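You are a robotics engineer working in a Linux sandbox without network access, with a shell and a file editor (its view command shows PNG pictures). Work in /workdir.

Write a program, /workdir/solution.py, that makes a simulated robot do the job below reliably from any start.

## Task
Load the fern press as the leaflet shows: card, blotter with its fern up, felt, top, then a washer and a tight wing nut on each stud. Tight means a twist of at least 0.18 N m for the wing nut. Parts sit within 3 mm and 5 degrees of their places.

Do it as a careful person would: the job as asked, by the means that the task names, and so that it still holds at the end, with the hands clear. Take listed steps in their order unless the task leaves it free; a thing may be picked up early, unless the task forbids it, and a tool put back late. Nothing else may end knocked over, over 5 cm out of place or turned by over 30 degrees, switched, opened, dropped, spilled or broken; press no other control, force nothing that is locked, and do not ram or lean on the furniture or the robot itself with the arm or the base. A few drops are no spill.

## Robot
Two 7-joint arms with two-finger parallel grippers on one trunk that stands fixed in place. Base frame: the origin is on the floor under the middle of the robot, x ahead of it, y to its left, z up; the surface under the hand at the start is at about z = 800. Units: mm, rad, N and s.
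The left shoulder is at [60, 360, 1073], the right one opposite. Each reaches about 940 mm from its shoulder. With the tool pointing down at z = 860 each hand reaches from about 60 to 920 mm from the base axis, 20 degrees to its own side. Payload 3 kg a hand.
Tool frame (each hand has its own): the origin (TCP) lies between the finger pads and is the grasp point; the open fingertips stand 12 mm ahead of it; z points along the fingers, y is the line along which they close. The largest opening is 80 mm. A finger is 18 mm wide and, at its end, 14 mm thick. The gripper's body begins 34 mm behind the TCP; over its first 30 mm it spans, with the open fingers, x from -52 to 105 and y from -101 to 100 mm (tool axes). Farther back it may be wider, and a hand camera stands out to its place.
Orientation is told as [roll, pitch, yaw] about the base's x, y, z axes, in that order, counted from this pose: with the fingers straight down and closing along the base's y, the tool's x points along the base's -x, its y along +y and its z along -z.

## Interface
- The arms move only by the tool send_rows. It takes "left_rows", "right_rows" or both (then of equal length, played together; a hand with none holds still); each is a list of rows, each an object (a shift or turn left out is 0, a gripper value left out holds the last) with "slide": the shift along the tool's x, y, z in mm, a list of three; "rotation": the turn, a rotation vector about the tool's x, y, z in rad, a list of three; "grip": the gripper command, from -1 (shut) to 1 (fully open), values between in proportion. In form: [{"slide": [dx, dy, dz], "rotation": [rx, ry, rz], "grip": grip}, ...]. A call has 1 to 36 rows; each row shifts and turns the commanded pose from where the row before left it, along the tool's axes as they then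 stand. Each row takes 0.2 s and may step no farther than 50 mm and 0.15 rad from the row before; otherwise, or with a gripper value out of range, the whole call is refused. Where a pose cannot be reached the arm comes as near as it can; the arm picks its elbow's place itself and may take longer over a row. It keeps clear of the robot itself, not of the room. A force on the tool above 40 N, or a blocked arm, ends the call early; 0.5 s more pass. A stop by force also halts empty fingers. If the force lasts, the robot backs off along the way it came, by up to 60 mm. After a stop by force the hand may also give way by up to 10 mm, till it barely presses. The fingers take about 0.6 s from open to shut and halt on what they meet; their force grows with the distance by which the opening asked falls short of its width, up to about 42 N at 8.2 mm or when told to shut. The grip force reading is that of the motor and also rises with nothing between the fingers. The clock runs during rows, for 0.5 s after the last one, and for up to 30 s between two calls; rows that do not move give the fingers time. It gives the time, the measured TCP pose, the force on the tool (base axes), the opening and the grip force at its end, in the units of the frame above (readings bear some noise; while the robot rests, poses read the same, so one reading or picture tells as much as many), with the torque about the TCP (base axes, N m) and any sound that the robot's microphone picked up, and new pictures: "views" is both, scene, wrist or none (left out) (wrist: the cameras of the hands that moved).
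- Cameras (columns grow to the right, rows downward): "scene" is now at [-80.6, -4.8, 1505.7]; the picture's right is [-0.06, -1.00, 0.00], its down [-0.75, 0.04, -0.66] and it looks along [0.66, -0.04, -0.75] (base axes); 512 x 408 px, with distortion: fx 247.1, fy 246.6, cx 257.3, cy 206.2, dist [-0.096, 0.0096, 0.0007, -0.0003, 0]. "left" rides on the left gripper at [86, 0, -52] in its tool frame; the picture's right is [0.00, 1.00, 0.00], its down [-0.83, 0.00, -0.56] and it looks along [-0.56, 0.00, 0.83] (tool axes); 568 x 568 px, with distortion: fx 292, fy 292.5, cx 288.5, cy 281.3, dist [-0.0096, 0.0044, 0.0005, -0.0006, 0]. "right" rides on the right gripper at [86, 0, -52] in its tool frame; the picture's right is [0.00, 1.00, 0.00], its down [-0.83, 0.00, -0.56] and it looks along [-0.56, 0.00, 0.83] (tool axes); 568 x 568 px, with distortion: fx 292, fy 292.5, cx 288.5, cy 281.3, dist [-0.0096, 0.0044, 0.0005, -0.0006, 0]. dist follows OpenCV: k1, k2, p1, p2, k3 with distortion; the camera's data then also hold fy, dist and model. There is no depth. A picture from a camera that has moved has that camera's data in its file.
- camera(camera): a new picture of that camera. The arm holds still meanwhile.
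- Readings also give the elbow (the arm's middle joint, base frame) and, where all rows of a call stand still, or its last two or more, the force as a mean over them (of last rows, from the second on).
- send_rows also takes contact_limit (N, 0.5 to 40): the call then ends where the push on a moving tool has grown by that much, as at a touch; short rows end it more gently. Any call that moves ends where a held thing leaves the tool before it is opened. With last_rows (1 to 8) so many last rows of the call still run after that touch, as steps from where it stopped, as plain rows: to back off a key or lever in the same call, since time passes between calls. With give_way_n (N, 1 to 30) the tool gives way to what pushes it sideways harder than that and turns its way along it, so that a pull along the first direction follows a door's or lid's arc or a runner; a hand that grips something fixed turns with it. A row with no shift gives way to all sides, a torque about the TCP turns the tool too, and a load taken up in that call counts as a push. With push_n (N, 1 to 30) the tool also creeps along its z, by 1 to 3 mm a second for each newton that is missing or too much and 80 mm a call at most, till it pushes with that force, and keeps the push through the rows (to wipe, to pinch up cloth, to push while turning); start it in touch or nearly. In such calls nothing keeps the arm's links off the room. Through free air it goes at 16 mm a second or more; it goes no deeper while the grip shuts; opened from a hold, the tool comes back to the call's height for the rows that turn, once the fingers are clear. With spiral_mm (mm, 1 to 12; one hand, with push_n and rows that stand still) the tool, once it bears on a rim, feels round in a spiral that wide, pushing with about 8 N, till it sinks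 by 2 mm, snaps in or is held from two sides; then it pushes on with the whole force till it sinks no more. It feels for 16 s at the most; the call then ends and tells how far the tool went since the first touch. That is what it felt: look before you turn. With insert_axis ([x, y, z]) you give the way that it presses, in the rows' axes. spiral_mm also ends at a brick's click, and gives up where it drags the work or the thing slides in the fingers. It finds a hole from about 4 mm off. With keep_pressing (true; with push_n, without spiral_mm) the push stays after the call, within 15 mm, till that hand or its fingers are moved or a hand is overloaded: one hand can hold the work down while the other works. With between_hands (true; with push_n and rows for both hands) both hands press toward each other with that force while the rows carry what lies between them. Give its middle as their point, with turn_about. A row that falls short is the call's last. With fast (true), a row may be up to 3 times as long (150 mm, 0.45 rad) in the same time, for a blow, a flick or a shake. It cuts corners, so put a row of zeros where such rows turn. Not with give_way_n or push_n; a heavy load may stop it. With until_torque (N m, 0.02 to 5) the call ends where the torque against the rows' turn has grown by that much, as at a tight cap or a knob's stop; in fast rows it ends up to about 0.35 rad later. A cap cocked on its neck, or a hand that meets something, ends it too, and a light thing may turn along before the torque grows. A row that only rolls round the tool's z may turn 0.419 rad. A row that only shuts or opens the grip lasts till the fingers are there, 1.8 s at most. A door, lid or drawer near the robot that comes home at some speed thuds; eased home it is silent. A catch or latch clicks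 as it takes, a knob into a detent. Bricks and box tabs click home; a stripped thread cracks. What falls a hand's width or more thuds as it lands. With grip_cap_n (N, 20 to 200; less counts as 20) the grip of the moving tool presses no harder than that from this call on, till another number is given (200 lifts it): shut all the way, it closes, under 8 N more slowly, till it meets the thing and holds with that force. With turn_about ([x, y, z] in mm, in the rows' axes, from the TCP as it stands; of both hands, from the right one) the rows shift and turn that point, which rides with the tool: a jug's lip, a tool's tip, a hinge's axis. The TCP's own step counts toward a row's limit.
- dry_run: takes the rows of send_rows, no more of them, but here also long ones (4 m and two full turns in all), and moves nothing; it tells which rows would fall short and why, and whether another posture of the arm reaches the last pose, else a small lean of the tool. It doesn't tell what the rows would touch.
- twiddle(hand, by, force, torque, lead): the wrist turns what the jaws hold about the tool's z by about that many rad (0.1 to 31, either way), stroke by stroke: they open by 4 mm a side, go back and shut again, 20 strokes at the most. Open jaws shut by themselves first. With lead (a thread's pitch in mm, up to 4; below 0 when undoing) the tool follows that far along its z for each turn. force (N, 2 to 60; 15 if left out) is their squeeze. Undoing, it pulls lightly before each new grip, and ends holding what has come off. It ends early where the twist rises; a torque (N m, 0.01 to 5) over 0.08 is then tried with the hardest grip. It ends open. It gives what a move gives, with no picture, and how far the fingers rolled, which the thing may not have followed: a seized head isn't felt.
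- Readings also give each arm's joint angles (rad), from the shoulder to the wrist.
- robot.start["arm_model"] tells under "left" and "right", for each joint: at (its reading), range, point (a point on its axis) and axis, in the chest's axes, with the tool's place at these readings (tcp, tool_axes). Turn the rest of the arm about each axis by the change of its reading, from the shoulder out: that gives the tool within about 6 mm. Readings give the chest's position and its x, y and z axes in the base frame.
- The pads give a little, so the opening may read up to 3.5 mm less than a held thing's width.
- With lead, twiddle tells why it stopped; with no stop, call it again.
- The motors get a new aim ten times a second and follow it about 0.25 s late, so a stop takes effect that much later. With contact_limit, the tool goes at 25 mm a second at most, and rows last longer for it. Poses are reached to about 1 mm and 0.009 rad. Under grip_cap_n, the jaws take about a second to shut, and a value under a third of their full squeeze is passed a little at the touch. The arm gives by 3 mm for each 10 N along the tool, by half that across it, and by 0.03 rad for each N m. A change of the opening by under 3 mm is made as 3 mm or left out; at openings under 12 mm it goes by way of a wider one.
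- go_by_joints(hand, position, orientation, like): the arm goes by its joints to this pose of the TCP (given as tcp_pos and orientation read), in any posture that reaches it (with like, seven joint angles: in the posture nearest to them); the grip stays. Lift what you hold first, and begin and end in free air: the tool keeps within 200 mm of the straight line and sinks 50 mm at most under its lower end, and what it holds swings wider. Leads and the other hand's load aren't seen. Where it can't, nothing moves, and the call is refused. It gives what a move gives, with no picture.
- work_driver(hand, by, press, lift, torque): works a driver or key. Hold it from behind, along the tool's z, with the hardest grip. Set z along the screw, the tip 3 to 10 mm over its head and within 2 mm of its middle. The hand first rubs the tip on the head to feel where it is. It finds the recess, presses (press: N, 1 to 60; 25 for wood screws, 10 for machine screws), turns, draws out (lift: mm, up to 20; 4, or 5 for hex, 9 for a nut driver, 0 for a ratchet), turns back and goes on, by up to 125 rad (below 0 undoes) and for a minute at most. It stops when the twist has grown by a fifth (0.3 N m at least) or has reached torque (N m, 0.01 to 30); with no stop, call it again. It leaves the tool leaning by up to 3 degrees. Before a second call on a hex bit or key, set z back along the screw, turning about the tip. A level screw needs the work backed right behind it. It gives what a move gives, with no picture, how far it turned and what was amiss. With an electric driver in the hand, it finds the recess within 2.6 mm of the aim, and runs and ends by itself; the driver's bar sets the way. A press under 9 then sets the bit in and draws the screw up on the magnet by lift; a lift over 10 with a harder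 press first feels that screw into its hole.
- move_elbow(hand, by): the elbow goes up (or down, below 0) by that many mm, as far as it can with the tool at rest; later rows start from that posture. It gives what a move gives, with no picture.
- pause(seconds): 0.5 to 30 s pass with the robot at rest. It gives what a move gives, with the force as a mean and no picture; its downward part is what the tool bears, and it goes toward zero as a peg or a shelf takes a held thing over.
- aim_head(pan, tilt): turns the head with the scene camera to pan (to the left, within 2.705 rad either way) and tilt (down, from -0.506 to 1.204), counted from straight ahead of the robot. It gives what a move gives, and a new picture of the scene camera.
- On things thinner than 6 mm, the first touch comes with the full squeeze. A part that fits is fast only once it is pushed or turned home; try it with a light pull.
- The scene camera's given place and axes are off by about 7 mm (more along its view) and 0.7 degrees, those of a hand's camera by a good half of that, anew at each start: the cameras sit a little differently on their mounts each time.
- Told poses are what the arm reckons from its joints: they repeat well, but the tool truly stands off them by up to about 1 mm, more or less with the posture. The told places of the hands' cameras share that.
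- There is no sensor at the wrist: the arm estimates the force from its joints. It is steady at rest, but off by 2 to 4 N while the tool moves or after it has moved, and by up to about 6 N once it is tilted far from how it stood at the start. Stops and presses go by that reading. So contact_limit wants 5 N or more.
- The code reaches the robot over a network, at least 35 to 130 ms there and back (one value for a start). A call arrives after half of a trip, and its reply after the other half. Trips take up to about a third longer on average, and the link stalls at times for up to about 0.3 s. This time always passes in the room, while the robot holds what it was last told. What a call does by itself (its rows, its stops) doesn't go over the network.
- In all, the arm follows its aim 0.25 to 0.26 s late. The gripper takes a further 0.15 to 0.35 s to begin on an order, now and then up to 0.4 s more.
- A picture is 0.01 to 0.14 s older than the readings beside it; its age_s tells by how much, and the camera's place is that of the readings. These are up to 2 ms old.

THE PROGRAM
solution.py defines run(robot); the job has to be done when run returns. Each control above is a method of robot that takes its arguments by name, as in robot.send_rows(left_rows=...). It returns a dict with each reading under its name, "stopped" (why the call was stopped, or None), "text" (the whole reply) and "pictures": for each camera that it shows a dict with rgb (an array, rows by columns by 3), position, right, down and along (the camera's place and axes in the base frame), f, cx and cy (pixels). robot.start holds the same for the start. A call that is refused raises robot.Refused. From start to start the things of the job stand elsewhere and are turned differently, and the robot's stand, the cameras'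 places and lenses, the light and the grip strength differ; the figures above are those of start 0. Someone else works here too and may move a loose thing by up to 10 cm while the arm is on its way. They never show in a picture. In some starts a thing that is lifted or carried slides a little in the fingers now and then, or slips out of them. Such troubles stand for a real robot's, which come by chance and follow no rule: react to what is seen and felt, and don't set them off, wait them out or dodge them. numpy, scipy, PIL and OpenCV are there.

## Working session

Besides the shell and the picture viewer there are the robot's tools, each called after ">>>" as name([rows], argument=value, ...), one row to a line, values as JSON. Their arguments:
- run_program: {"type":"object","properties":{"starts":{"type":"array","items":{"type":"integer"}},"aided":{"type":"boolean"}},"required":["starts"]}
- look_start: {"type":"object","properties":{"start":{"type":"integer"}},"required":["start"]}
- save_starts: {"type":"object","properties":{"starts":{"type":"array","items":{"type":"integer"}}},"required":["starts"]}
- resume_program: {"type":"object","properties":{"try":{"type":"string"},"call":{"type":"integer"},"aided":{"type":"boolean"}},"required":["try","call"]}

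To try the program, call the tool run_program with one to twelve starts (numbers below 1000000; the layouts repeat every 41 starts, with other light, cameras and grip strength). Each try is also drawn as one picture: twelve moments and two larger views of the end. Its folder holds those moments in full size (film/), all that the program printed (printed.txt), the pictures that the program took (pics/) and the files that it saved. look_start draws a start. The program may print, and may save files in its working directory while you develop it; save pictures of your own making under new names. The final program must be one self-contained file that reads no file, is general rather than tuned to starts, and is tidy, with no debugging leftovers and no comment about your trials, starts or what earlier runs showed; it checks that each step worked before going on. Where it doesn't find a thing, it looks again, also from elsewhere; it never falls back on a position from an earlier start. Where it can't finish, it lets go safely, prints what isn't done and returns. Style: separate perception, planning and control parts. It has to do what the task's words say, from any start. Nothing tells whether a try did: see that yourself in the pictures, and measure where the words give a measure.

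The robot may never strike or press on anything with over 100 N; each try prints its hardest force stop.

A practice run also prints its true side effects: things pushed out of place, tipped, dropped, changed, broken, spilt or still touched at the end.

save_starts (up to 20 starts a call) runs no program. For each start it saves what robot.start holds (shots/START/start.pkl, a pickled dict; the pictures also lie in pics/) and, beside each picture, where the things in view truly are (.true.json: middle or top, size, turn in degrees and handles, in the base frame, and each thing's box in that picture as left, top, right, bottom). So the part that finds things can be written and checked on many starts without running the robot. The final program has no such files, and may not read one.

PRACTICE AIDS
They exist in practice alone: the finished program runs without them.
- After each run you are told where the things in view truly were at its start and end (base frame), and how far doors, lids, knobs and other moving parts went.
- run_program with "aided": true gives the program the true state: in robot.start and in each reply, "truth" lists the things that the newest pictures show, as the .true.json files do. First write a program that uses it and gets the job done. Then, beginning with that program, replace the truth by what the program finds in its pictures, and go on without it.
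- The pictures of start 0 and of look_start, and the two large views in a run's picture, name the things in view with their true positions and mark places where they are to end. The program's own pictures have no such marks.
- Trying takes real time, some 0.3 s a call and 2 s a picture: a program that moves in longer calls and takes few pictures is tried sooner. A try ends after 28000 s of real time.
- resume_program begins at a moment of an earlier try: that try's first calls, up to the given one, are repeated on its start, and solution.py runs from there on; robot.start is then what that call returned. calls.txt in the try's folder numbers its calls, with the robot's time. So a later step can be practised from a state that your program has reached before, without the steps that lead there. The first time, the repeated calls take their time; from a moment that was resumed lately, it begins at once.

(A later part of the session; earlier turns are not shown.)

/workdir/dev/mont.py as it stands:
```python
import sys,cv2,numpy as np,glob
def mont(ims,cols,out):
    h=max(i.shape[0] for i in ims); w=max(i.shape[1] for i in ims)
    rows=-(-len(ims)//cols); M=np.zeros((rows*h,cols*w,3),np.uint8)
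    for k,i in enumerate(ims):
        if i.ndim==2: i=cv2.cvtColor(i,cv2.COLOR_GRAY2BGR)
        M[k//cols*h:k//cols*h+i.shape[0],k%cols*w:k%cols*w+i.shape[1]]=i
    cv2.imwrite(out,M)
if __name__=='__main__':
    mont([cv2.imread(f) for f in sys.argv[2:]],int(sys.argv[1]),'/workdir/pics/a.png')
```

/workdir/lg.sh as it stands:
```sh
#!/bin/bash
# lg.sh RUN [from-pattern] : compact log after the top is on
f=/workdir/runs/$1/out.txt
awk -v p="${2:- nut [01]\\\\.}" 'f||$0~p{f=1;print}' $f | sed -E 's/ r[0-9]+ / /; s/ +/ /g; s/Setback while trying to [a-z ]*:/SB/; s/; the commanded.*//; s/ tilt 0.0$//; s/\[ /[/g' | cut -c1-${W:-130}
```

```bash
cd /workdir && cat src/f_control.py; cat dev/dropsheet.py
```

```text
# =============================================================================
# Control
# =============================================================================

TURN_STEP, ROLL_STEP = 0.145, 0.32          # of one row


class Setback(Exception):
    """A step did not work out; the job may look again and retry it."""


class Link:
    """Passes calls to the robot and keeps its newest readings."""

    def __init__(self, robot):
        self.robot = robot
        self.readings = dict(robot.start)

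    def call(self, control, **arguments):
        try:
            reply = getattr(self.robot, control)(**arguments)
        except self.robot.Refused as refusal:
            raise Setback(f"{control} was refused: {refusal}") from None
        self.readings.update(reply)
        return reply


class Arm:
    """Moves one hand through poses given in the base frame."""

    def __init__(self, link, name):
        self.link, self.name = link, name
        self.model = ArmModel(link.readings, name)
        self.aim = self.pose            # where the last row left the commanded pose
        self.held = None                # pose of what it carries, in the tool frame
        self.parted = None              # where its last load was when it left the hand

    def reading(self, what):
        return np.array(self.link.readings[f"{self.name}_{what}"], float)

    @property
    def pose(self):
        axes = Rotation.from_euler("xyz", self.reading("orientation")).as_matrix()
        return Pose(self.reading("tcp_pos"), axes @ TOOL_DOWN)

    @property
    def opening(self):
        return float(self.reading("opening"))

    @property
    def force(self):
        return self.reading("ft_force")

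    @property
    def roll(self):
        return self.reading("joint angles")[6]

    def play(self, poses, opening=None, **options):
        """One row for each pose. Returns why the robot stopped early, or None."""
        for first in range(0, len(poses), 36):
            batch, rows, last = poses[first:first + 36], [], self.aim
            for pose in batch:
                rows.append({"slide": last.local(pose.p).tolist(),
                             "rotation": turn_vector(last.R.T @ pose.R).round(7).tolist()})
                last = pose
            if opening is not None:
                rows[:2][-1]["grip"] = float(np.clip(opening / 40 - 1, -1, 1))
            stopped = self.link.call("send_rows", **{f"{self.name}_rows": rows}, **options)["stopped"]
            self.aim = last
            if self.held and (opening or self.opening < 1 or "left the tool" in str(stopped)):
                self.parted, self.held = self.pose @ self.held, None
            if stopped or np.linalg.norm(self.pose.p - last.p) > 12:
                self.aim = self.pose
                return stopped or "the pose is out of reach"
        return None

    def route(self, goals, step):
        """Poses one row apart along straight lines through the goals."""
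        poses, begin = [], self.aim
        yaw = self.model.unwound_yaw(begin, self.roll)
        for goal in goals:
            swing, (swing_end, yaw_end) = swing_and_yaw(begin.R)[0], swing_and_yaw(goal.R)
            spin = wrap(yaw_end - yaw)
            if abs(spin) > 0.3:
                spin = self.model.unwound_yaw(goal) - yaw
            bend = np.linalg.norm(swing_end - swing)
            rolling = bend < 0.05 and abs(spin) > 0.5       # rows that only roll may turn farther
            turn_rows = 0 if rolling else np.hypot(abs(spin) + 0.5 * bend, bend) / TURN_STEP
            count = int(np.ceil(max(np.linalg.norm(goal.p - begin.p) / step, turn_rows, 1e-6)))
            on_way = np.clip(spin, *vec(-1, 1) * (count * TURN_STEP - bend)) if rolling else spin
            for s in np.arange(1, count + 1) / count:
                axes = turn(swing + s * (swing_end - swing)) @ tool_axes(yaw + s * on_way)
                poses.append(Pose(begin.p + s * (goal.p - begin.p), axes))
            for angle in np.linspace(on_way, spin, int(np.ceil(abs(spin - on_way) / ROLL_STEP)) + 1)[1:]:
                poses.append(Pose(goal.p, turn(swing_end) @ tool_axes(yaw + angle)))
            begin, yaw = goal, yaw + spin
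        return poses

    def move(self, *goals, step=45.0, opening=None, rest=0):
        """Through free air; raises a Setback where the hand does not get there."""
        poses = self.route(goals, step)
        loaded = self.held and not opening
        stopped = self.play(poses + poses[-1:] * rest, opening)
        if stopped or (loaded and not self.held):
            raise Setback(stopped or "the load left the fingers")
        miss = self.pose.p - self.aim.p
        twisted = turn_vector(self.pose.R @ self.aim.R.T)
        share = 1.0 if np.linalg.norm(miss) > 3.5 or np.linalg.norm(twisted) > 0.025 else 0.2
        self.aim = self.aim.turned(share * twisted).shifted(share * miss)

    def probe(self, goal, step=1.0, limit=8.0):
        """Creeps toward the goal; tells whether it touched something on the way."""
        return bool(self.play(self.route([goal], step), contact_limit=limit))

    def grip(self, opening, force=None):
        """Sets the opening and waits for the fingers; returns the opening reached."""
        options = {} if force is None else {"grip_cap_n": force}
        self.play([self.aim], opening, **options)
        return self.opening

    def settle(self, goal, within=0.3, rounds=7):
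        """Corrects the aim till the measured place is the goal's; the joints move in coarse steps."""
        self.play(self.route([goal], 10))
        for round_number in range(rounds):
            miss = goal.p - self.pose.p
            if np.linalg.norm(miss * (1, 1, 0.3)) < within + 0.03 * round_number:
                break
            self.play([self.aim.shifted(0.7 * miss / max(1, np.linalg.norm(miss) / 2))])


SIDES = {"left": 1, "right": -1}
PARK, READY = vec(330, 640, 1130), vec(480, 130, 1110)      # of the left hand
WING_CLEARANCE = 44.0           # an opening at which the fingers pass a nut's wings
STOP_TORQUE = 0.4               # the twist asked for, plus what the reading may be off by
HOLDING_FORCE = 14.0


class Hand(Arm):
    """An arm with its camera, at work in the workplace."""

    def __init__(self, link, name):
        super().__init__(link, name)
        self.camera, self.side, self.place = Camera(), SIDES[name], None
        self.source = None              # the grasp by which it took its load

    def view(self):
        picture = self.link.call("camera", camera=self.name)["pictures"][self.name]
        screens = self.place.screens() if self.place else ()
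        return View(picture, self.camera, self.pose, self.opening, screens)

    def travel(self, goal, **options):
        """Up, across and down."""
        load = 2.4 * self.held.p[2] if self.held else 0
        height = travel_height(self.place, self.aim, goal, load)
        corners = [pose.at_height(height) for pose in (self.aim, goal) if pose.p[2] < height]
        self.move(*corners, goal, **options)

    @property
    def skew(self):
        """The twist of the upper arm, which creeps up as the wrist rolls to and fro."""
        return abs(self.reading("joint angles")[2])

    def resting_pose(self, point):
        return Pose(point * (1, self.side, 1), tool_axes(-self.side * 45 * DEG))

    @property
    def parked(self):
        return np.linalg.norm(self.aim.p - self.resting_pose(PARK).p) < 30

    def swing_to(self, point):
        """High over the table by the joints, which also sets the elbow upright."""
        rest = self.resting_pose(point)
        with contextlib.suppress(Setback):
            self.link.call("go_by_joints", hand=self.name, position=rest.p.tolist(),
                           orientation=[0, 0, swing_and_yaw(rest.R)[1]], like=self.model.solve(rest)[0].tolist())
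            self.aim = self.pose

    def park(self):
        if self.place is None:
            self.move(self.aim.at_height(PARK[2]), self.resting_pose(PARK))
        elif not self.parked:
            self.travel(self.resting_pose(PARK))
        if self.skew > 0.8 and not self.held:
            self.swing_to(PARK)

    def get_ready(self):
        if not self.held and (self.parked or self.skew > 1.2):
            if not self.parked:
                self.travel(self.resting_pose(READY))
            self.swing_to(READY)

    def look(self, target, distance, yaw=0.0, lean=0.0):
        self.travel(viewpoint(self.place, self.model, target, distance, yaw, lean), rest=1,
                    opening=None if self.held else 80)
        return self.view()

    def circle(self, point, last_yaw=None):
        """Views from three sides with the TCP at a point, the newest first."""
        poses, views = viewpoints(self.place, self.model, point, self.side), []
        if poses is None:
            raise Setback("there is no room to look there")
        end = -self.aim.R[:, 0] if last_yaw is None else tool_axes(last_yaw)[:, 0]
        for pose in poses[::1 if poses[2].R[:, 0] @ end > 0 else -1]:
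            (self.move if views else self.travel)(pose, rest=1, opening=None if self.held else 80)
            views.append(self.view())
        return views[::-1]

    def can_inspect(self, spot):
        return bool(viewpoints(self.place, self.model, self.place.over(spot), self.side))

    def close_views(self, spot):
        return self.circle(self.place.over(spot))

    def pick(self, grasp, thing, force=200, tolerance=2.0):
        """Comes down along the fingers and shuts them on a thing."""
        above, near = grasp.pose.at(0, 0, -22), grasp.pose.at(0, 0, -3)
        self.place.failed_grasps.append(grasp.pose)         # till it has worked
        self.grip(grasp.opening)
        self.travel(above)
        if self.probe(near, step=5, limit=10):
            self.move(above)
            raise Setback("the fingers came down on something")
        self.settle(near if grasp.on_floor else grasp.pose, 0.5, 2)
        if grasp.on_floor:
            self.probe(self.aim.shifted(-UP * 8))
            self.play([self.aim.shifted(-UP * 0.8)])
        held = self.pose.inverse() @ thing
        halted = self.play([self.aim], 0, grip_cap_n=force)
        if halted or self.opening < 1 or abs(self.opening + 1.2 - grasp.width) > tolerance:
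            self.grip(grasp.opening)
            self.move(above)
            raise Setback("the fingers missed")
        self.held, self.source = held, grasp
        self.place.failed_grasps.pop()

    def scoop(self, opening, poses):
        """Passes the lower finger under the edge of a sheet and raises it."""
        self.place.failed_grasps.append(poses[1])
        self.move(poses[0].at_height(self.aim.p[2] + 50), poses[0].shifted(UP * 25), opening=opening)
        if self.probe(poses[0], step=3) or self.probe(poses[1], step=2):
            self.move(poses[0].shifted(UP * 3), step=5)
            raise Setback("the fingers came down on something")
        self.move(*poses[1:], step=4)

    def nudge(self, stroke):
        self.travel(stroke[0].shifted(UP * 10), opening=NUDGE_OPENING)
        self.settle(stroke[0], 0.25, 4)
        for _ in range(2):
            self.move(self.aim.shifted(stroke[1].p - self.pose.p), step=2)
        self.move(stroke[0])

    def set_down(self, pose, opening):
        self.travel(pose.shifted(UP * 20))
        if not self.probe(pose.shifted(UP * 3), step=4):
            self.probe(pose.shifted(-UP * 8))
        self.grip(opening)
        self.move(self.aim.shifted(UP * 24), step=12)

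    def let_go(self):
        """Puts its load back where it was taken, or opens from what it grips on the press."""
        if self.held:
            self.set_down(self.source.pose, self.source.opening)
        elif 1 < self.opening < 25:
            self.grip(self.opening + 17)

    def touch(self, pose):
        """Sets the shut fingertips on what is at about that pose."""
        self.grip(0, 200)
        self.travel(pose.shifted(UP * 10))
        if not self.probe(pose.shifted(-UP * 10), step=2):
            raise Setback("the fingertips met nothing")

    def bear_down(self, force):
        """Keeps pressing straight down till the hand is moved again."""
        self.play([self.aim] * 10, push_n=force, insert_axis=(-self.aim.R[2]).tolist(), keep_pressing=True)
        self.aim = self.pose

    def screw_stroke(self, nut, end_yaw, step):
        """Turns a gripped nut clockwise up to a yaw. Returns its new pose and whether it locked."""
        yaw = swing_and_yaw(self.aim.R)[1]
        angle = (yaw - end_yaw) % (2 * np.pi)
        begin, gap = self.aim.p, max(nut.p[2] - self.place.nut_seat, 0)

        def sunk(turned):
            return -UP * min(PITCH * turned / (2 * np.pi), gap)

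        angles = np.linspace(0, angle, int(np.ceil(angle / step)) + 1)[1:]
        stopped = self.play([Pose(begin + sunk(a), tool_axes(yaw - a)) for a in angles], until_torque=STOP_TORQUE)
        turned = (yaw - swing_and_yaw(self.pose.R)[1] + 0.1) % (2 * np.pi) - 0.1
        print(f"stroke {turned/DEG:.0f}/{angle/DEG:.0f} op {self.opening}", self.pose.p - nut.p, self.force, f"T {self.reading('torque')[2]}")  # DEV
        if stopped and "torque" not in stopped:
            raise Setback(stopped)
        slip = min(step, turned) if stopped else 0      # the fingers run on for about a row
        return Pose.level(nut.p + sunk(turned), yaw - turned + slip), bool(stopped)

    def regrip(self, nut):
        """Opens, rolls back around the nut and shuts on its boss again."""
        if self.opening < WING_CLEARANCE - 3:
            self.grip(WING_CLEARANCE)
        self.settle(stroke_grasp(nut, self.place.outward(self.side)), 0.7, 2)
        if abs(self.grip(0, 200) + 1.2 - 2 * BOSS_RADIUS) > 2.5:
            self.grip(WING_CLEARANCE)
            raise Setback("the fingers missed the nut's boss")
# test hook: lets each sheet go once on its way, and ends after the top
SECOND = ()
_lay = Job.lay_sheet; _dropped = []
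def _lay_drop(self, hand, name):
    if name in _dropped: return _lay(self, hand, name)
    _dropped.append(name); place = self.place
    rng = np.random.default_rng(int(place.base.p[0] * 1e6) % 100000)
    height = travel_height(place, hand.aim, place.base, 2 * SHEET_HALF)
    over = Pose(place.base((-10, -20, 0)), tool_axes(place.base.yaw + np.pi / 2, 30 * DEG, 115 * DEG))
    g = sloped_sheet(place.deck, 4, LAY_SLOPE, 65) @ hand.held.inverse()
    poses = hand.route([*sheet_way(place, hand.aim), g.shifted(UP * 90), g.shifted(UP * 55)], 35)
    k = int(rng.uniform(0.03, 1) ** 1.3 * (len(poses) - 4))
    print('DROP', name, k, len(poses))
    hand.play(poses[:k]); hand.play(poses[k:k + 4], 12); hand.play([hand.aim] * 5)
    raise Setback('dropped')
Job.lay_sheet = _lay_drop
_os = Job.open_stages
Job.open_stages = lambda self: {} if 'felt' in self.place.stack else _os(self)
SETBACKS_IN_A_ROW, TIME_LIMIT = 4, 700
_after = None
```

```bash
cd /workdir && sed -n 305,340p src/g_job.py; for s in 37 20; do echo "=== $s"; W=150 ./lg.sh 031_start$s DROP | head -50; done
```

```text
                edge, height = -EX, BASE_THICKNESS + 1
            stroke = nudge_stroke(place, edge, height, 0.7 * sum(edge @ old > 0 for old in nudged[-2:]))
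            if (stack_even and not hanging and np.abs(off).max() < 1.4) or not nudges_left or not stroke:
                break
            hand.nudge(stroke)
            nudged.append(edge)
            stack_even = stack_even or not hanging
        if hanging or np.abs(off).max() > 2.5:
            raise Setback(f"the {name} lies off its place")
        place.stack.append(name)

    # ---- top

    def load_top(self):
        """Puts the top over the studs; it counts as loaded once it is seen to lie on the felt."""
        hand, place = self.take(self.hands["left"]), self.place
        place.top = self.find_top(hand)
        hand.parted = None
        if np.linalg.norm(place.top.p - place.deck.p) < 4.5:
            place.stack.append("top")
            return
        hand.pick(handle_grasp(place.top), place.top, tolerance=3)
        hand.held, place.top = TOP_IN_HAND, None
        hand.move(hand.aim.shifted(UP * 20), step=10)
        self.lay_top(hand)

    def find_top(self, hand):
        expected = self.place.top or hand.parted
        for strayed in (False, True):
            if strayed:
                wide = hand.look(expected((-10, 0, 0)), 300)
                expected = find_strayed_top(wide, expected, self.place.board.p[2]).pose
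            views = [hand.look(expected((-10, 0, TOP_THICKNESS)), 200, yaw) for yaw in (0, -np.pi / 2)[:1 + strayed]]
            body = locate(views, TOP, expected, 15, 4 * DEG, FREE_SLACK if strayed else LOOSE_SLACK)
            if body.match > GOOD_MATCH:
                break
=== 37
61s #34 DROP card 24 40
69s #37 SB dropped
72s #39 [13] press base 0.65 [474.5 -149.3 809.2] yaw -0.2
73s #41 [14] press base 0.63 [474.4 -149.6 809.2] yaw -0.3
73s #41 [14] laid card 0.46 [474.3 -152.6 827.4] yaw -0.3
82s #47 [17] strayed 0.70 [21.4 7.9 40.8] tilt 163
95s #53 [20] strayed 0.71 [20.6 7.9 40.6] tilt 162
95s #53 scoop 80 (False, True) tool in sheet [52.6 15. 34.2] slope 38
141s #64 [22] held card 0.85 [491.5 -148.3 915.2] yaw 0.4 tilt 32.7
141s #64 [22] press base 0.94 [476.2 -149.2 808.8] yaw -0.4
144s #66 [23] held card 0.34 [485.4 -150.6 875.2] yaw -2.1 tilt 31.7
144s #66 SB the held card is not where it was looked for
153s #69 [24] press base 0.92 [475.7 -149.1 809.3] yaw -0.3
168s #74 [26] held card 0.73 [492.4 -154.4 913.1] yaw -6.7 tilt 33.2
168s #74 [26] press base 0.73 [475.6 -149. 809.1] yaw -0.5
171s #76 [27] held card 0.27 [484. -155.6 872.6] yaw 7.4 tilt 32.7
171s #76 SB the held card is not where it was looked for
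173s #77 !! park<take ['heard: thud', 'stopped in row 8 (right hand): the held thing left the tool
182s #80 [28] press base 0.46 [474.4 -149.8 809.1] yaw -0.2
189s #86 [31] strayed 0.78 [35.4 35.1 51.5] tilt 158
201s #92 [34] strayed 0.68 [34.8 34.7 51. ] tilt 157
201s #92 scoop 80 (False, True) tool in sheet [-0. -52.6 34.2] slope 40
244s #103 [36] held card 0.80 [490.8 -149.5 916.6] yaw 0.9 tilt 32.7
244s #103 [36] press base 0.84 [476.3 -149.6 809.2] yaw -0.5
246s #105 [37] held card 0.37 [486.3 -149. 875.2] yaw -0.6 tilt 31.6
246s #105 SB the held card is not where it was looked for
249s #106 !! set_down<let_go ['right hand out of reach, approached as far as the arm can: row 9 (row 9: the arm would meet the other arm; short by 4.0
250s #107 !! park<finish ['right hand out of reach, approached as far as the arm can: row 1 (row 1: the arm would meet the other arm; short by 36.0 mm
254s #108 Not done: lay the card, lay the blotter, lay the felt, put the top on, find the nuts, put all washers on, put all nuts on, tighten all nuts,
254s #108 END real 529 cpu 71 pictures 38
=== 20
55s #33 DROP card 24 41
63s #36 SB dropped
66s #38 [13] press base 0.46 [574.8 0.5 810.4] yaw -0.0
68s #40 [14] press base 0.44 [575. -0. 810.4] yaw 0.1
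74s #46 [17] strayed 0.89 [19.8 -4.2 47.8] tilt 159
88s #52 [20] strayed 0.84 [19.8 -4.1 47.8] tilt 159
88s #52 scoop 80 (False, True) tool in sheet [52.6 0. 34.2] slope 36
133s #63 [22] held card 0.90 [590.7 1.8 917.3] yaw 1.3 tilt 32.7
133s #63 [22] press base 0.97 [574.6 -0.1 810.4] yaw -0.0
136s #65 [23] held card 0.40 [583.7 0.8 878.1] yaw 0.1 tilt 31.3
136s #65 SB the held card is not where it was looked for
137s #66 !! park<take ['right hand out of reach, approached as far as the arm can: row 4 (row 4: the arm would meet the other arm; short by 33.0 mm an
150s #71 [25] held card 0.87 [582.8 0.5 919.9] yaw -0.1 tilt 33.6
150s #71 [25] press base 0.91 [574.6 -0.5 810.4] yaw 0.0
152s #73 [26] held card 0.92 [582.2 -0.4 873.3] yaw 0.2 tilt 33.1
152s #73 [26] press base 0.93 [574.4 -0.1 810.3] yaw -0.3
174s #85 [27] press base 0.76 [574.8 0.1 810.4] yaw 0.0
174s #85 [27] laid card 0.90 [577.3 0.1 828.8] yaw -0.5
186s #96 [28] press base 0.81 [574.2 0.4 810.7] yaw 0.1
186s #96 [28] laid card 0.78 [574.7 -0.2 828.8] yaw -0.1
191s #98 [29] blotter 0.87 [534.6 -214.7 880.1] yaw -102.4 tilt 90.0
195s #100 [30] blotter 0.89 [534.9 -214.9 879.4] yaw -81.2 tilt 90.0
200s #103 DROP blotter 2 22
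202s #105 !! _lay_drop<load_sheet ['heard: thud']
204s #106 SB dropped
207s #108 [31] press base 0.84 [574.6 0.5 810.5] yaw 0.1
208s #110 [32] press base 0.82 [574.4 0.3 810.5] yaw 0.1
215s #116 [35] strayed 0.89 [4.9 -144.1 69.8] tilt 90
227s #122 [38] strayed 0.80 [4.7 -144.2 69.6] tilt 90
227s #122 scoop 18 (np.True_,) tool in sheet [52. 15. -0.] slope 90
272s #134 [40] held blotter 0.90 [582.5 1. 925.9] yaw -0.2 tilt 33.0
272s #134 [40] press base 0.89 [574.5 0.5 810.6] yaw 0.2
275s #136 [41] held blotter 0.90 [582.8 1. 878.5] yaw 0.6 tilt 32.9
275s #136 [41] press base 0.87 [574.3 0.5 810.5] yaw -0.2
299s #150 [42] press base 0.70 [574.6 0.2 810.5] yaw 0.1
299s #150 [42] laid blotter 0.94 [572.7 0.1 832.8] yaw 0.4
311s #161 [43] press base 0.70 [574.7 0.3 810.4] yaw 0.1
311s #161 [43] laid blotter 1.00 [574.5 0.3 832.8] yaw 0.2
314s #163 [44] felt 0.85 [590.2 -215. 879.8] yaw 134.2 tilt 90.2
316s #165 [45] felt 0.89 [590. -214.9 880. ] yaw 122.8 tilt 90.1
321s #168 DROP felt 20 41
329s #171 SB dropped
331s #173 [46] press base 0.47 [574.8 0.6 810.3] yaw 0.2
332s #175 [47] press base 0.48 [574.5 0.9 810.7] yaw -0.0
332s #175 [47] laid felt 0.59 [570.7 2.8 837.8] yaw 0.4
336s #177 [48] press base 0.47 [574.3 0.7 810.7] yaw 0.1
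336s #177 [48] laid felt 0.59 [570.8 2.8 837.8] yaw 0.3
350s #188 [49] press base 0.14 [579.1 -6.3 810.6] yaw -1.2
350s #188 SB the press base is not where it was looked for
351s #190 [50] press base 0.16 [577.8 -6.4 810.9] yaw -3.0
```

```bash
cd /workdir && W=150 ./lg.sh 031_start20 DROP | tail -n +51 | head -50; echo == 29;  W=150 ./lg.sh 031_start29 "DROP blotter" | head -40; cat dev/off.py; cat dev/s5.py
```

```text
353s #192 [51] press base 0.38 [598.2 -6.6 810.6] yaw -9.5
356s #194 [52] press base 0.15 [575.1 -4.9 811. ] yaw -3.0
362s #200 [55] strayed 0.77 [-1.7 25.2 44.5] tilt 148
374s #206 [58] strayed 0.78 [-1.6 25.5 44.2] tilt 149
374s #206 scoop 80 (False, True) tool in sheet [-46.5 0. 29.6] slope 58
406s #213 !! retrieve_sheet<load_sheet ['right hand out of reach, approached as far as the arm can: row 4 (row 4: the arm is stretched; short by 19.0 
406s #213 SB the pose is out of reach
415s #217 [59] press base 0.31 [582.9 -1.8 810.6] yaw -3.7
418s #219 [60] press base 0.72 [596.4 -7.2 810.4] yaw -9.1
421s #221 [61] press base 0.80 [597.2 -7.2 810.2] yaw -8.4
438s #226 [63] held felt 0.72 [606.5 -20.7 926.7] yaw -9.7 tilt 33.5
438s #226 [63] press base 0.89 [597.7 -7. 810.5] yaw -8.4
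441s #228 [64] held felt 0.73 [603.1 -7.2 884.2] yaw -8.2 tilt 32.9
441s #228 [64] press base 0.96 [597.6 -6.9 810.6] yaw -8.6
462s #240 [65] press base 0.65 [597.3 -6.6 810.6] yaw -8.5
462s #240 [65] laid felt 0.94 [598. -7.4 837.8] yaw -8.7
471s #247 [66] press base 0.62 [597.1 -6.7 810.6] yaw -8.4
471s #247 [66] laid felt 0.96 [597.8 -7.6 837.8] yaw -8.7
478s #249 The press is loaded and its nuts are tight.
478s #249 END real 932 cpu 103 pictures 67
== 29
186s #93 DROP blotter 6 22
191s #96 SB dropped
194s #98 [28] press base 0.69 [625.7 50.8 810.3] yaw 0.2
196s #100 [29] press base 0.63 [625.8 50.6 810.4] yaw 0.2
196s #100 [29] laid blotter 0.62 [626.1 50.9 832.1] yaw 0.4
199s #102 [30] press base 0.61 [625.7 50.6 810.5] yaw 0.2
199s #102 [30] laid blotter 0.66 [618.9 51.9 832.1] yaw 0.1
212s #111 [31] press base 0.66 [630.3 50.7 810.6] yaw 0.5
212s #111 [31] laid blotter 0.66 [623.4 51.9 832.1] yaw 0.4
225s #122 [32] press base 0.71 [630. 50.7 810.4] yaw 0.4
225s #122 [32] laid blotter 0.62 [622.8 52.3 832.1] yaw 0.3
236s #129 [33] press base 0.72 [629.9 50.6 810.1] yaw 0.5
236s #129 [33] laid blotter 0.63 [622.4 52.1 832.1] yaw 0.4
249s #139 [34] press base 0.70 [629.9 50.6 810.3] yaw 0.5
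249s #139 [34] laid blotter 0.63 [622.7 52.1 832.1] yaw 0.3
263s #150 [35] press base 0.67 [630.1 50.7 810.5] yaw 0.5
263s #150 [35] laid blotter 0.68 [623. 52.2 832.1] yaw 0.6
263s #150 SB the blotter lies off its place
266s #152 [36] press base 0.66 [630. 50.6 810.5] yaw 0.4
268s #154 [37] press base 0.72 [630.1 50.5 810.5] yaw 0.4
268s #154 [37] laid blotter 0.60 [623. 52.1 832.1] yaw 0.3
271s #156 [38] press base 0.69 [630. 50.5 810.5] yaw 0.4
271s #156 [38] laid blotter 0.65 [622.9 52.1 832.1] yaw 0.4
284s #167 [39] press base 0.70 [630.3 50.6 810.4] yaw 0.5
284s #167 [39] laid blotter 0.65 [623.1 52.2 832.1] yaw 0.6
295s #174 [40] press base 0.66 [630.1 50.8 810.3] yaw 0.5
295s #174 [40] laid blotter 0.63 [622.8 52.1 832.1] yaw 0.5
305s #181 [41] press base 0.70 [630.2 50.5 810.4] yaw 0.5
305s #181 [41] laid blotter 0.65 [622.8 51.8 832.1] yaw 0.5
319s #192 [42] press base 0.61 [630.2 50.5 810.5] yaw 0.5
319s #192 [42] laid blotter 0.65 [626.9 49.2 832.1] yaw 1.2
331s #202 [43] press base 0.65 [630.2 50.6 810.5] yaw 0.5
331s #202 [43] laid blotter 0.60 [626.8 51.9 832.1] yaw 1.3
331s #202 SB the blotter lies off its place
334s #204 [44] press base 0.64 [630.4 50.6 810.4] yaw 0.5
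336s #206 [45] press base 0.67 [630.3 50.8 810.6] yaw 0.5
336s #206 [45] laid blotter 0.59 [623. 52.3 832.1] yaw 0.6
338s #208 [46] press base 0.66 [630.2 50.6 810.4] yaw 0.5
338s #208 [46] laid blotter 0.60 [623.3 51.8 832.1] yaw 0.5
351s #218 [47] press base 0.67 [630.1 50.5 810.3] yaw 0.6
import sys,pickle,glob,time,os
sys.path.insert(0,'/workdir/dev'); sys.path.insert(0,'/workdir')
from mont import mont
for _f in sorted(glob.glob('/workdir/src/*.py')): exec(compile(open(_f).read(),_f,'exec'))
np.set_printoptions(suppress=True,linewidth=200,precision=2)
def loadlog(r): return pickle.load(open(f'/workdir/runs/{r}/log.pkl','rb'))
def mkview(e,cams):
    h=e['cam']; tool=None; op=0
    if h!='scene': tool=Pose(e['read'][h+'_tcp_pos'],Rotation.from_euler('xyz',e['read'][h+'_orientation']).as_matrix()@TOOL_DOWN); op=e['read'][h+'_opening']
    v=View(e['pic'],cams[h],tool,op); v.e=e; return v
def draw(v,bodies,zoom=2,around=None,size=None):
    im=cv2.resize(v.e['pic']['rgb'][...,::-1],None,fx=zoom,fy=zoom,interpolation=cv2.INTER_CUBIC).copy()
    for b in bodies:
        P,T=b.shape.seen_from(v.pose.p,b.pose); s=v.shows(P)|(b.pose is v.tool)|b.in_front
        if not s.any(): continue
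        n,m,c=v.edges_near(P[s],T[s],1)
        for u,mm,cc in zip(v.project(P[s]),m,c):
            cv2.circle(im,tuple((((u+.5)*zoom-.5)*16).astype(int).tolist()),20,(0,255,0) if abs(mm)<1 and cc>.3 else (0,0,255),-1,cv2.LINE_AA,4)
    if around is not None:
        c=(v.project(np.array(around,float))+.5)*zoom
        im=cv2.getRectSubPix(im,size,tuple(np.round(c)-.5))
    return im
def ortho(v,o,ex,ey,n,m):
    i,j=np.meshgrid(np.arange(n)-n//2,np.arange(m)-m//2)
    uv=v.project(np.asarray(o)+i[...,None]*np.asarray(ex)+j[...,None]*np.asarray(ey)).astype(np.float32)
    return cv2.remap(v.e['pic']['rgb'][...,::-1].copy(),uv[...,0],uv[...,1],cv2.INTER_CUBIC)
def label(im,t): im=im.copy(); cv2.putText(im,str(t),(3,14),0,.5,(0,0,255),1); return im
def calibrated(s,run=None):
    L=loadlog(run or f'009_start{s}'); cams={h:Camera() for h in('left','right','scene')}
    C=pickle.load(open(f'/workdir/runs/009_start{s}/cal.pkl','rb')); B=Pose(**C[1]).at_height(809.3)
    for h in cams: cams[h].mount.pose=Pose(**C[0][h])
    cal=[mkview(e,cams) for e in (loadlog(f'009_start{s}') if run else L) if e['tag']=='cal']
    if 'balance_colours' in globals(): balance_colours(cal[:4],B); balance_colours(cal[4:],B)
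    return L,cams,B,cal
def _load(x):
    if isinstance(x, dict): return Pose(*x['POSE']) if 'POSE' in x else {k: _load(v) for k, v in x.items()}
    if isinstance(x, (list, tuple, set)): return type(x)(_load(v) for v in x)
    return x
class Run:
    """Views of a logged try, with the cameras and the workplace as the program had them."""
    def __init__(s,r): s.name=r; s.L=loadlog(r)
    def tags(s,t): return [i for i,e in enumerate(s.L) if e['tag'].startswith(t)]
    def place(s,i):
        p=Workplace(Pose()); p.__dict__.update(_load(s.L[i]['place'])); return p
    def __getitem__(s,i):
        e=s.L[i]; h=e['cam']
        if 'rgb' not in e['pic']: e=dict(e,pic=dict(e['pic'],rgb=cv2.imdecode(e['pic']['png'],1)))
        c=Camera(); last=[x for x in s.L if x['cam']==h][-1]
        if last['mount']: c.mount.pose=Pose(**last['mount']); c.gains=last['gains']
        v=mkview(e,{h:c})
        if e['place']: v.screens=s.place(i).screens()
        return v
def out(ims,cols): mont(ims,cols,'/workdir/pics/a.png')
def recal(r):
    """Repeats the survey's calibration on the logged pictures and makes the run use it."""
    cams={h:Camera() for h in ('left','right')}; views=[]; guess=r.place(0).base
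    for h in cams:
        own=[r[i] for i in r.tags('survey') if r.L[i]['cam']==h][-4:]
        for v in own: cams[h].gains=v.camera.gains; v.camera=cams[h]; v.mask_own_hand()
        base=calibrate(own,guess); guess=base.pose; views+=own
    board=guess.at(*-np.array(BASE_PLACE)); mat=locate(views,MAT,board,10,DEG,LOOSE_SLACK)
    top=locate(views,TOP,mat.pose.at(*TOP_PLACE),15,2*DEG,LOOSE_SLACK)
    ws=[locate(views[3:]+views[:3],WASHER,mat.pose.at(*at),8,0,(6,6,4,0,0,0)) for at in RAIL_PLACES]
    refine_calibration(views,[base]+[b for b in [mat,top]+ws if b.match>GOOD_MATCH])
    for h in cams: [x for x in r.L if x['cam']==h][-1]['mount']=dict(cams[h].mount.pose.__dict__)
    return {h:dict(cams[h].mount.pose.__dict__) for h in cams}
def Recal(name,fresh=False):
    r=Run(name); f=f'/workdir/runs/{name}/recal.pkl'
    if fresh or not os.path.exists(f): pickle.dump(recal(r),open(f,'wb'))
    for h,m in pickle.load(open(f,'rb')).items(): [x for x in r.L if x['cam']==h][-1]['mount']=m
    return r
from off import *
ims=[]
for n in sys.argv[1:]:
    r=Run(n); i=len(r.L)-2; ims.append(label(cv2.resize(draw(r[i],[],1)[:430],None,fx=.56,fy=.56,interpolation=cv2.INTER_AREA),f'{n} {i}'))
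out(ims,4)
```

```bash
cd /workdir && cat src/b_vision.py | sed -n 1,269p
```

```text
# =============================================================================
# Perception: fitting edge models to pictures
# =============================================================================

class Shape:
    """Points on the edges of a solid, each with its tangent and its two faces' normals."""

    def __init__(self, *parts):
        self.rows = np.vstack([getattr(part, "rows", part) for part in parts])
        self.points = self.rows[:, :3]
        self.distance = None            # from points to the solid, for shapes that hide their own edges

    @staticmethod
    def edge(a, b, normal, other, spacing, smooth=False):
        """A smooth edge shows only where it is the outline."""
        a, b = np.asarray(a, float), np.asarray(b, float)
        count = max(1, round(np.linalg.norm(b - a) / spacing))
        return np.array([np.r_[a + (b - a) * (i + 0.5) / count, unit(b - a), normal, other, smooth]
                         for i in range(count)])

    @staticmethod
    def prism(corners, low, high, spacing, foot=True, smooth=False):
        """An upright prism on a counter-clockwise polygon; without foot, its top rim alone."""
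        flat = np.c_[corners, np.zeros(len(corners))]
        sides = unit(np.cross(np.roll(flat, -1, 0) - flat, UP))
        edges = []
        for a, b, side, before in zip(flat, np.roll(flat, -1, 0), sides, np.roll(sides, 1, 0)):
            edges.append(Shape.edge(a + UP * high, b + UP * high, UP, side, spacing))
            if foot:
                edges.append(Shape.edge(a + UP * low, b + UP * low, -UP, side, spacing))
                edges.append(Shape.edge(a + UP * low, a + UP * high, side, before, spacing, smooth))
        return Shape(*edges)

    @staticmethod
    def ring(radius, height, count=16, at=(0, 0), face=UP):
        spokes = [heading(angle) for angle in np.arange(count) * 2 * np.pi / count]
        return Shape([np.r_[vec(*at, height) + radius * spoke, np.cross(UP, spoke), face, spoke, 0]
                      for spoke in spokes])

    @staticmethod
    def barrel(radius, low, high, spacing, at=(0, 0), count=48):
        half = np.pi / count
        return Shape(*[Shape.edge(vec(*at, low) + radius * heading(angle),
                                  vec(*at, high) + radius * heading(angle),
                                  heading(angle - half), heading(angle + half), spacing, True)
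                       for angle in np.arange(count) * 2 * half])

    def mapped(self, matrix):
        """The shape turned or mirrored."""
        return Shape(np.c_[(self.rows[:, :12].reshape(-1, 3) @ matrix.T).reshape(-1, 12), self.rows[:, 12]])

    def seen_from(self, eye, pose):
        """The points that face the eye and their tangents, in the base frame."""
        sight = pose.local(eye) - self.points
        first = np.sum(sight * self.rows[:, 6:9], 1) > 0
        second = np.sum(sight * self.rows[:, 9:12], 1) > 0
        rows = self.rows[np.where(self.rows[:, 12] > 0, first ^ second, first | second)]
        if self.distance:
            rays = unit(pose.local(eye) - rows[:, :3]) * np.arange(1.0, 24, 1.5)[:, None, None]
            rows = rows[self.distance(rows[:, :3] + rays).min(0) > -0.3]
        return pose(rows[:, :3]), rows[:, 3:6] @ pose.R.T


class Body:
    """A pose to be fitted. Slack tells how far it may be off along and about its own axes."""

    def __init__(self, shape, pose, slack=(0,) * 6, in_front=False):
        self.shape, self.pose, self.slack = shape, pose, np.array(slack, float)
        self.expected, self.in_front = pose, in_front
        self.match = 0.0                # share of its visible edges found in the pictures

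    def offset(self):
        return np.r_[self.expected.local(self.pose.p), turn_vector(self.expected.R.T @ self.pose.R)]


SIGHT, LENS = vec(-0.561, 0, 0.828), vec(86, 0, -52)        # of a hand camera, in the tool frame


class Camera:
    """What is learnt about one camera: how it sits on its mount, and its colour cast."""

    def __init__(self):
        self.mount = Body(None, Pose(), (5, 5, 5, 0.012, 0.012, 0.012))
        self.gains = np.ones(3)


class View:
    """One picture with its geometry. Screens are the boxes known to block the sight."""

    BINS = 12

    def __init__(self, picture, camera, tool=None, opening=0.0, screens=()):
        u, _, v = np.linalg.svd(np.c_[picture["right"], picture["down"], picture["along"]])
        self.told = Pose(tool(LENS) if tool else picture["position"], u @ v)
        self.camera, self.tool, self.opening, self.screens = camera, tool, opening, list(screens)
        self.focus = vec(picture["f"], picture.get("fy", picture["f"]))
        self.centre = vec(picture["cx"], picture["cy"])
        self.distortion = np.array(picture.get("dist", np.zeros(5)), float)
        rgb = cv2.GaussianBlur(np.asarray(picture["rgb"], np.float32), (0, 0), 0.7)
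        self.rgb = rgb * np.float32(120 / max(rgb.mean(), 1))
        self.clear = np.zeros(rgb.shape[:2], np.uint8)
        self.mask_own_hand()

    def mask_own_hand(self):
        self.clear[4:-4, 4:-4] = 1
        if self.tool is None:
            return
        for side in (-1, 1):
            for section in FINGER_SECTIONS:
                points = [(x, side * (self.opening / 2 + y), z) for x in (-10, 10) for y, z in section]
                outline = cv2.convexHull(self.project(self.tool(points)).round().astype(np.int32))
                cv2.fillConvexPoly(self.clear, outline, 0)
        self.clear[int(self.project(self.tool((20, 0, -33)))[1]):] = 0

    @property
    def pose(self):
        return self.told @ self.camera.mount.pose

    def project(self, points):
        x, y, z = np.moveaxis(self.pose.local(points), -1, 0)
        z = np.maximum(z, 0.5 * np.hypot(x, y) + 1e-6)
        x, y = x / z, y / z
        k1, k2, p1, p2, k3 = self.distortion
        square = x * x + y * y
        scale = 1 + square * (k1 + square * (k2 + square * k3)) + 2 * (p1 * y + p2 * x)
        return np.stack([x * scale + p2 * square, y * scale + p1 * square], -1) * self.focus + self.centre

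    def rays(self, pixels):
        plain = (np.reshape(pixels, (-1, 1, 2)) - self.centre) / self.focus
        plain = cv2.undistortPoints(plain, np.eye(3), self.distortion).reshape(-1, 2)
        return unit(np.c_[plain, np.ones(len(plain))] @ self.pose.R.T)

    def on_level(self, pixels, z):
        rays = self.rays(pixels)
        return self.pose.p + rays * ((z - self.pose.p[2]) / np.minimum(rays[:, 2:], -1e-3))

    def scale_at(self, point):
        """Pixels for each mm at that point."""
        return self.focus[0] / np.linalg.norm(point - self.pose.p)

    def index(self, pixels):
        rows, columns = self.clear.shape
        return (np.clip(pixels[..., 1] + 0.5, 0, rows - 1).astype(int),
                np.clip(pixels[..., 0] + 0.5, 0, columns - 1).astype(int))

    def shows(self, points):
        shown = self.clear[self.index(self.project(points))] > 0
        for box in self.screens:
            shown &= ~box.blocks(self.pose.p, points)
        return shown

    def sample(self, pixels, image=None):
        pixels = np.asarray(pixels, np.float32)
        return cv2.remap(self.rgb if image is None else image, pixels[..., 0], pixels[..., 1],
                         cv2.INTER_CUBIC, borderMode=cv2.BORDER_REPLICATE)

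    def tints(self, points=None):
        """Redness and yellowness (logs of R/G and G/B) of the picture, or of the points in view."""
        rgb = self.rgb if points is None else self.rgb[self.index(self.project(points[self.shows(points)]))]
        return -np.diff(np.log(rgb * self.camera.gains + 6), axis=-1)

    def edge_map(self, spread, masked=True):
        """For each direction and pixel, how clearly an edge runs there, within spread pixels."""
        dx, dy = (cv2.Scharr(self.rgb, -1, *order) / 32 for order in ((1, 0), (0, 1)))
        xx, xy, yy = (dx * dx).sum(2), (dx * dy).sum(2), (dy * dy).sum(2)
        strength, direction = np.sqrt(np.hypot(yy - xx, 2 * xy)), np.arctan2(-2 * xy, yy - xx)
        disc = cv2.getStructuringElement(cv2.MORPH_ELLIPSE, (2 * spread + 1,) * 2)
        maps = []
        for angle in np.arange(self.BINS, dtype=np.float32) * 2 * np.pi / self.BINS:
            along = strength / (strength + 6) * np.maximum(np.cos(direction - angle), 0) ** 3
            maps.append(cv2.GaussianBlur(cv2.dilate(along, disc), (0, 0), 0.4 + 0.4 * spread))
        return np.where(self.clear | (not masked), maps, np.float32(0.25))

    def bins(self, points, tangents):
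        """Which of the edge map's directions each tangent has in the picture."""
        along = self.project(points + tangents) - self.project(points)
        return np.round(np.arctan2(along[..., 1], along[..., 0]) / np.pi * self.BINS).astype(int) % self.BINS

    def edges_near(self, points, tangents, reach):
        """Across each model edge: the normal, the distance to a picture edge, and its clearness."""
        pixels = self.project(points)
        along = unit(self.project(points + 0.05 * tangents) - pixels)
        normals = along[:, ::-1] * (-1, 1)
        steps = np.arange(-np.ceil(4 * reach) - 3, np.ceil(4 * reach) + 4) / 2
        line = pixels[:, None] + normals[:, None] * steps[:, None]
        colours = sum(self.sample(line + along[:, None] * aside) for aside in (-1, 0, 1)) / 3
        slope = np.linalg.norm(colours[:, 2:] - colours[:, :-2], axis=2)
        before, middle, after, steps = slope[:, :-2], slope[:, 1:-1], slope[:, 2:], steps[2:-2]
        clearness = middle / (middle + 10) * ((middle > before) & (middle >= after) & (middle > 3))
        best = np.arange(len(points)), np.argmax(clearness * np.exp(-0.5 * (steps / reach) ** 2), 1)
        bend = np.minimum(before[best] - 2 * middle[best] + after[best], -1e-6)
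        fine = np.clip((before[best] - after[best]) / bend, -1, 1) / 4
        return normals, steps[best[1]] + fine, clearness[best]


def adjust(pairs, reaches=(3, 2, 1.5, 1, 1), mounts=()):
    """Moves the bodies of (view, body) pairs, and camera mounts, till model and pictures agree."""
    free = list(dict.fromkeys([body for _, body in pairs] + list(mounts)))
    place = {body: slice(6 * i, 6 * i + 6) for i, body in enumerate(free)}
    slack = np.concatenate([body.slack for body in free])
    for reach in reaches:
        matrix = np.eye(len(slack))
        pull = -np.concatenate([body.offset() for body in free]) / np.maximum(slack, 1e-6)
        hits = {body: [] for body in free}
        for view, body in pairs:
            eye = view.pose
            points, tangents = body.shape.seen_from(eye.p, body.pose)
            shown = view.shows(points) | body.in_front
            if shown.sum() < 4:
                continue
            points = points[shown]
            normals, misses, clearness = view.edges_near(points, tangents[shown], reach)
            moved = view.project(points[:, None] + 0.01 * np.eye(3)) - view.project(points)[:, None]
            rates = np.sum(moved * normals[:, None], 2) / 0.01
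            jacobian = np.zeros((len(points), len(slack)))
            turns = np.cross(points - body.pose.p, rates)
            jacobian[:, place[body]] = np.c_[rates @ body.expected.R, turns @ body.expected.R]
            if view.camera.mount in place:
                turns = np.cross(points - eye.p, rates)
                jacobian[:, place[view.camera.mount]] = -np.c_[rates @ eye.R, turns @ eye.R]
            jacobian *= slack
            weights = clearness / ((0.45 * reach) ** 2 + misses ** 2 * (1 + (misses / reach) ** 2))
            matrix += jacobian.T @ (jacobian * weights[:, None])
            pull += jacobian.T @ (weights * misses)
            hits[body].extend((np.abs(misses) < 1.0) & (clearness > 0.3))
        step = slack * np.linalg.solve(matrix, pull)
        for body in free:
            shift, twist = step[place[body]].reshape(2, 3) @ body.expected.R.T
            body.pose = body.pose.turned(twist).shifted(shift)
            body.match = np.sum(hits[body]) / max(len(hits[body]), 12)


def scan(view, shape, pose, radius, turns=(0.0,), count=3):
    """The poses that suit the picture best among shifts and turns of this one in its xy plane."""
    spread = 1 if radius * view.scale_at(pose.p) < 60 or len(turns) == 1 else 2
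    step = 1.6 * spread / view.scale_at(pose.p)
    ticks = np.arange(-np.ceil(radius / step), np.ceil(radius / step) + 1) * step
    shifts = np.array([(x, y, 0) for x in ticks for y in ticks if np.hypot(x, y) < radius + step])
    shifts, axis = shifts @ pose.R.T, pose.R[:, 2]
    edge_map, scores = view.edge_map(spread), []
    for angle in turns:
        points, tangents = shape.seen_from(view.pose.p, pose.turned(axis * angle))
        shown = view.shows(points)
        if radius < 30 and shown.sum() > 12:
            points, tangents = points[shown], tangents[shown]
        every = max(1, len(points) // 50)
        points = points[::every] + shifts[:, None]
        scores.append(edge_map[(view.bins(points, tangents[::every]), *view.index(view.project(points)))].mean(1))
    angles, scores = np.take(turns, np.argmax(scores, 0)), np.max(scores, 0)
    poses = []
    while len(poses) < count and scores.max() > 0:
        best = np.argmax(scores)
        poses.append(pose.turned(axis * angles[best]).shifted(shifts[best]))
        scores[np.linalg.norm(shifts - shifts[best], axis=1) < 3 * step] = 0
    return poses


def fit(views, shape, poses, slack, in_front=False):
    """Fits the shape from each of the poses; the bodies come best first."""
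    bodies = [Body(shape, pose, slack, in_front) for pose in poses]
    for body in bodies:
        adjust([(view, body) for view in views])
    return sorted(bodies, key=lambda body: -body.match)


def best(bodies):
    return max(bodies, key=lambda body: body.match)
```

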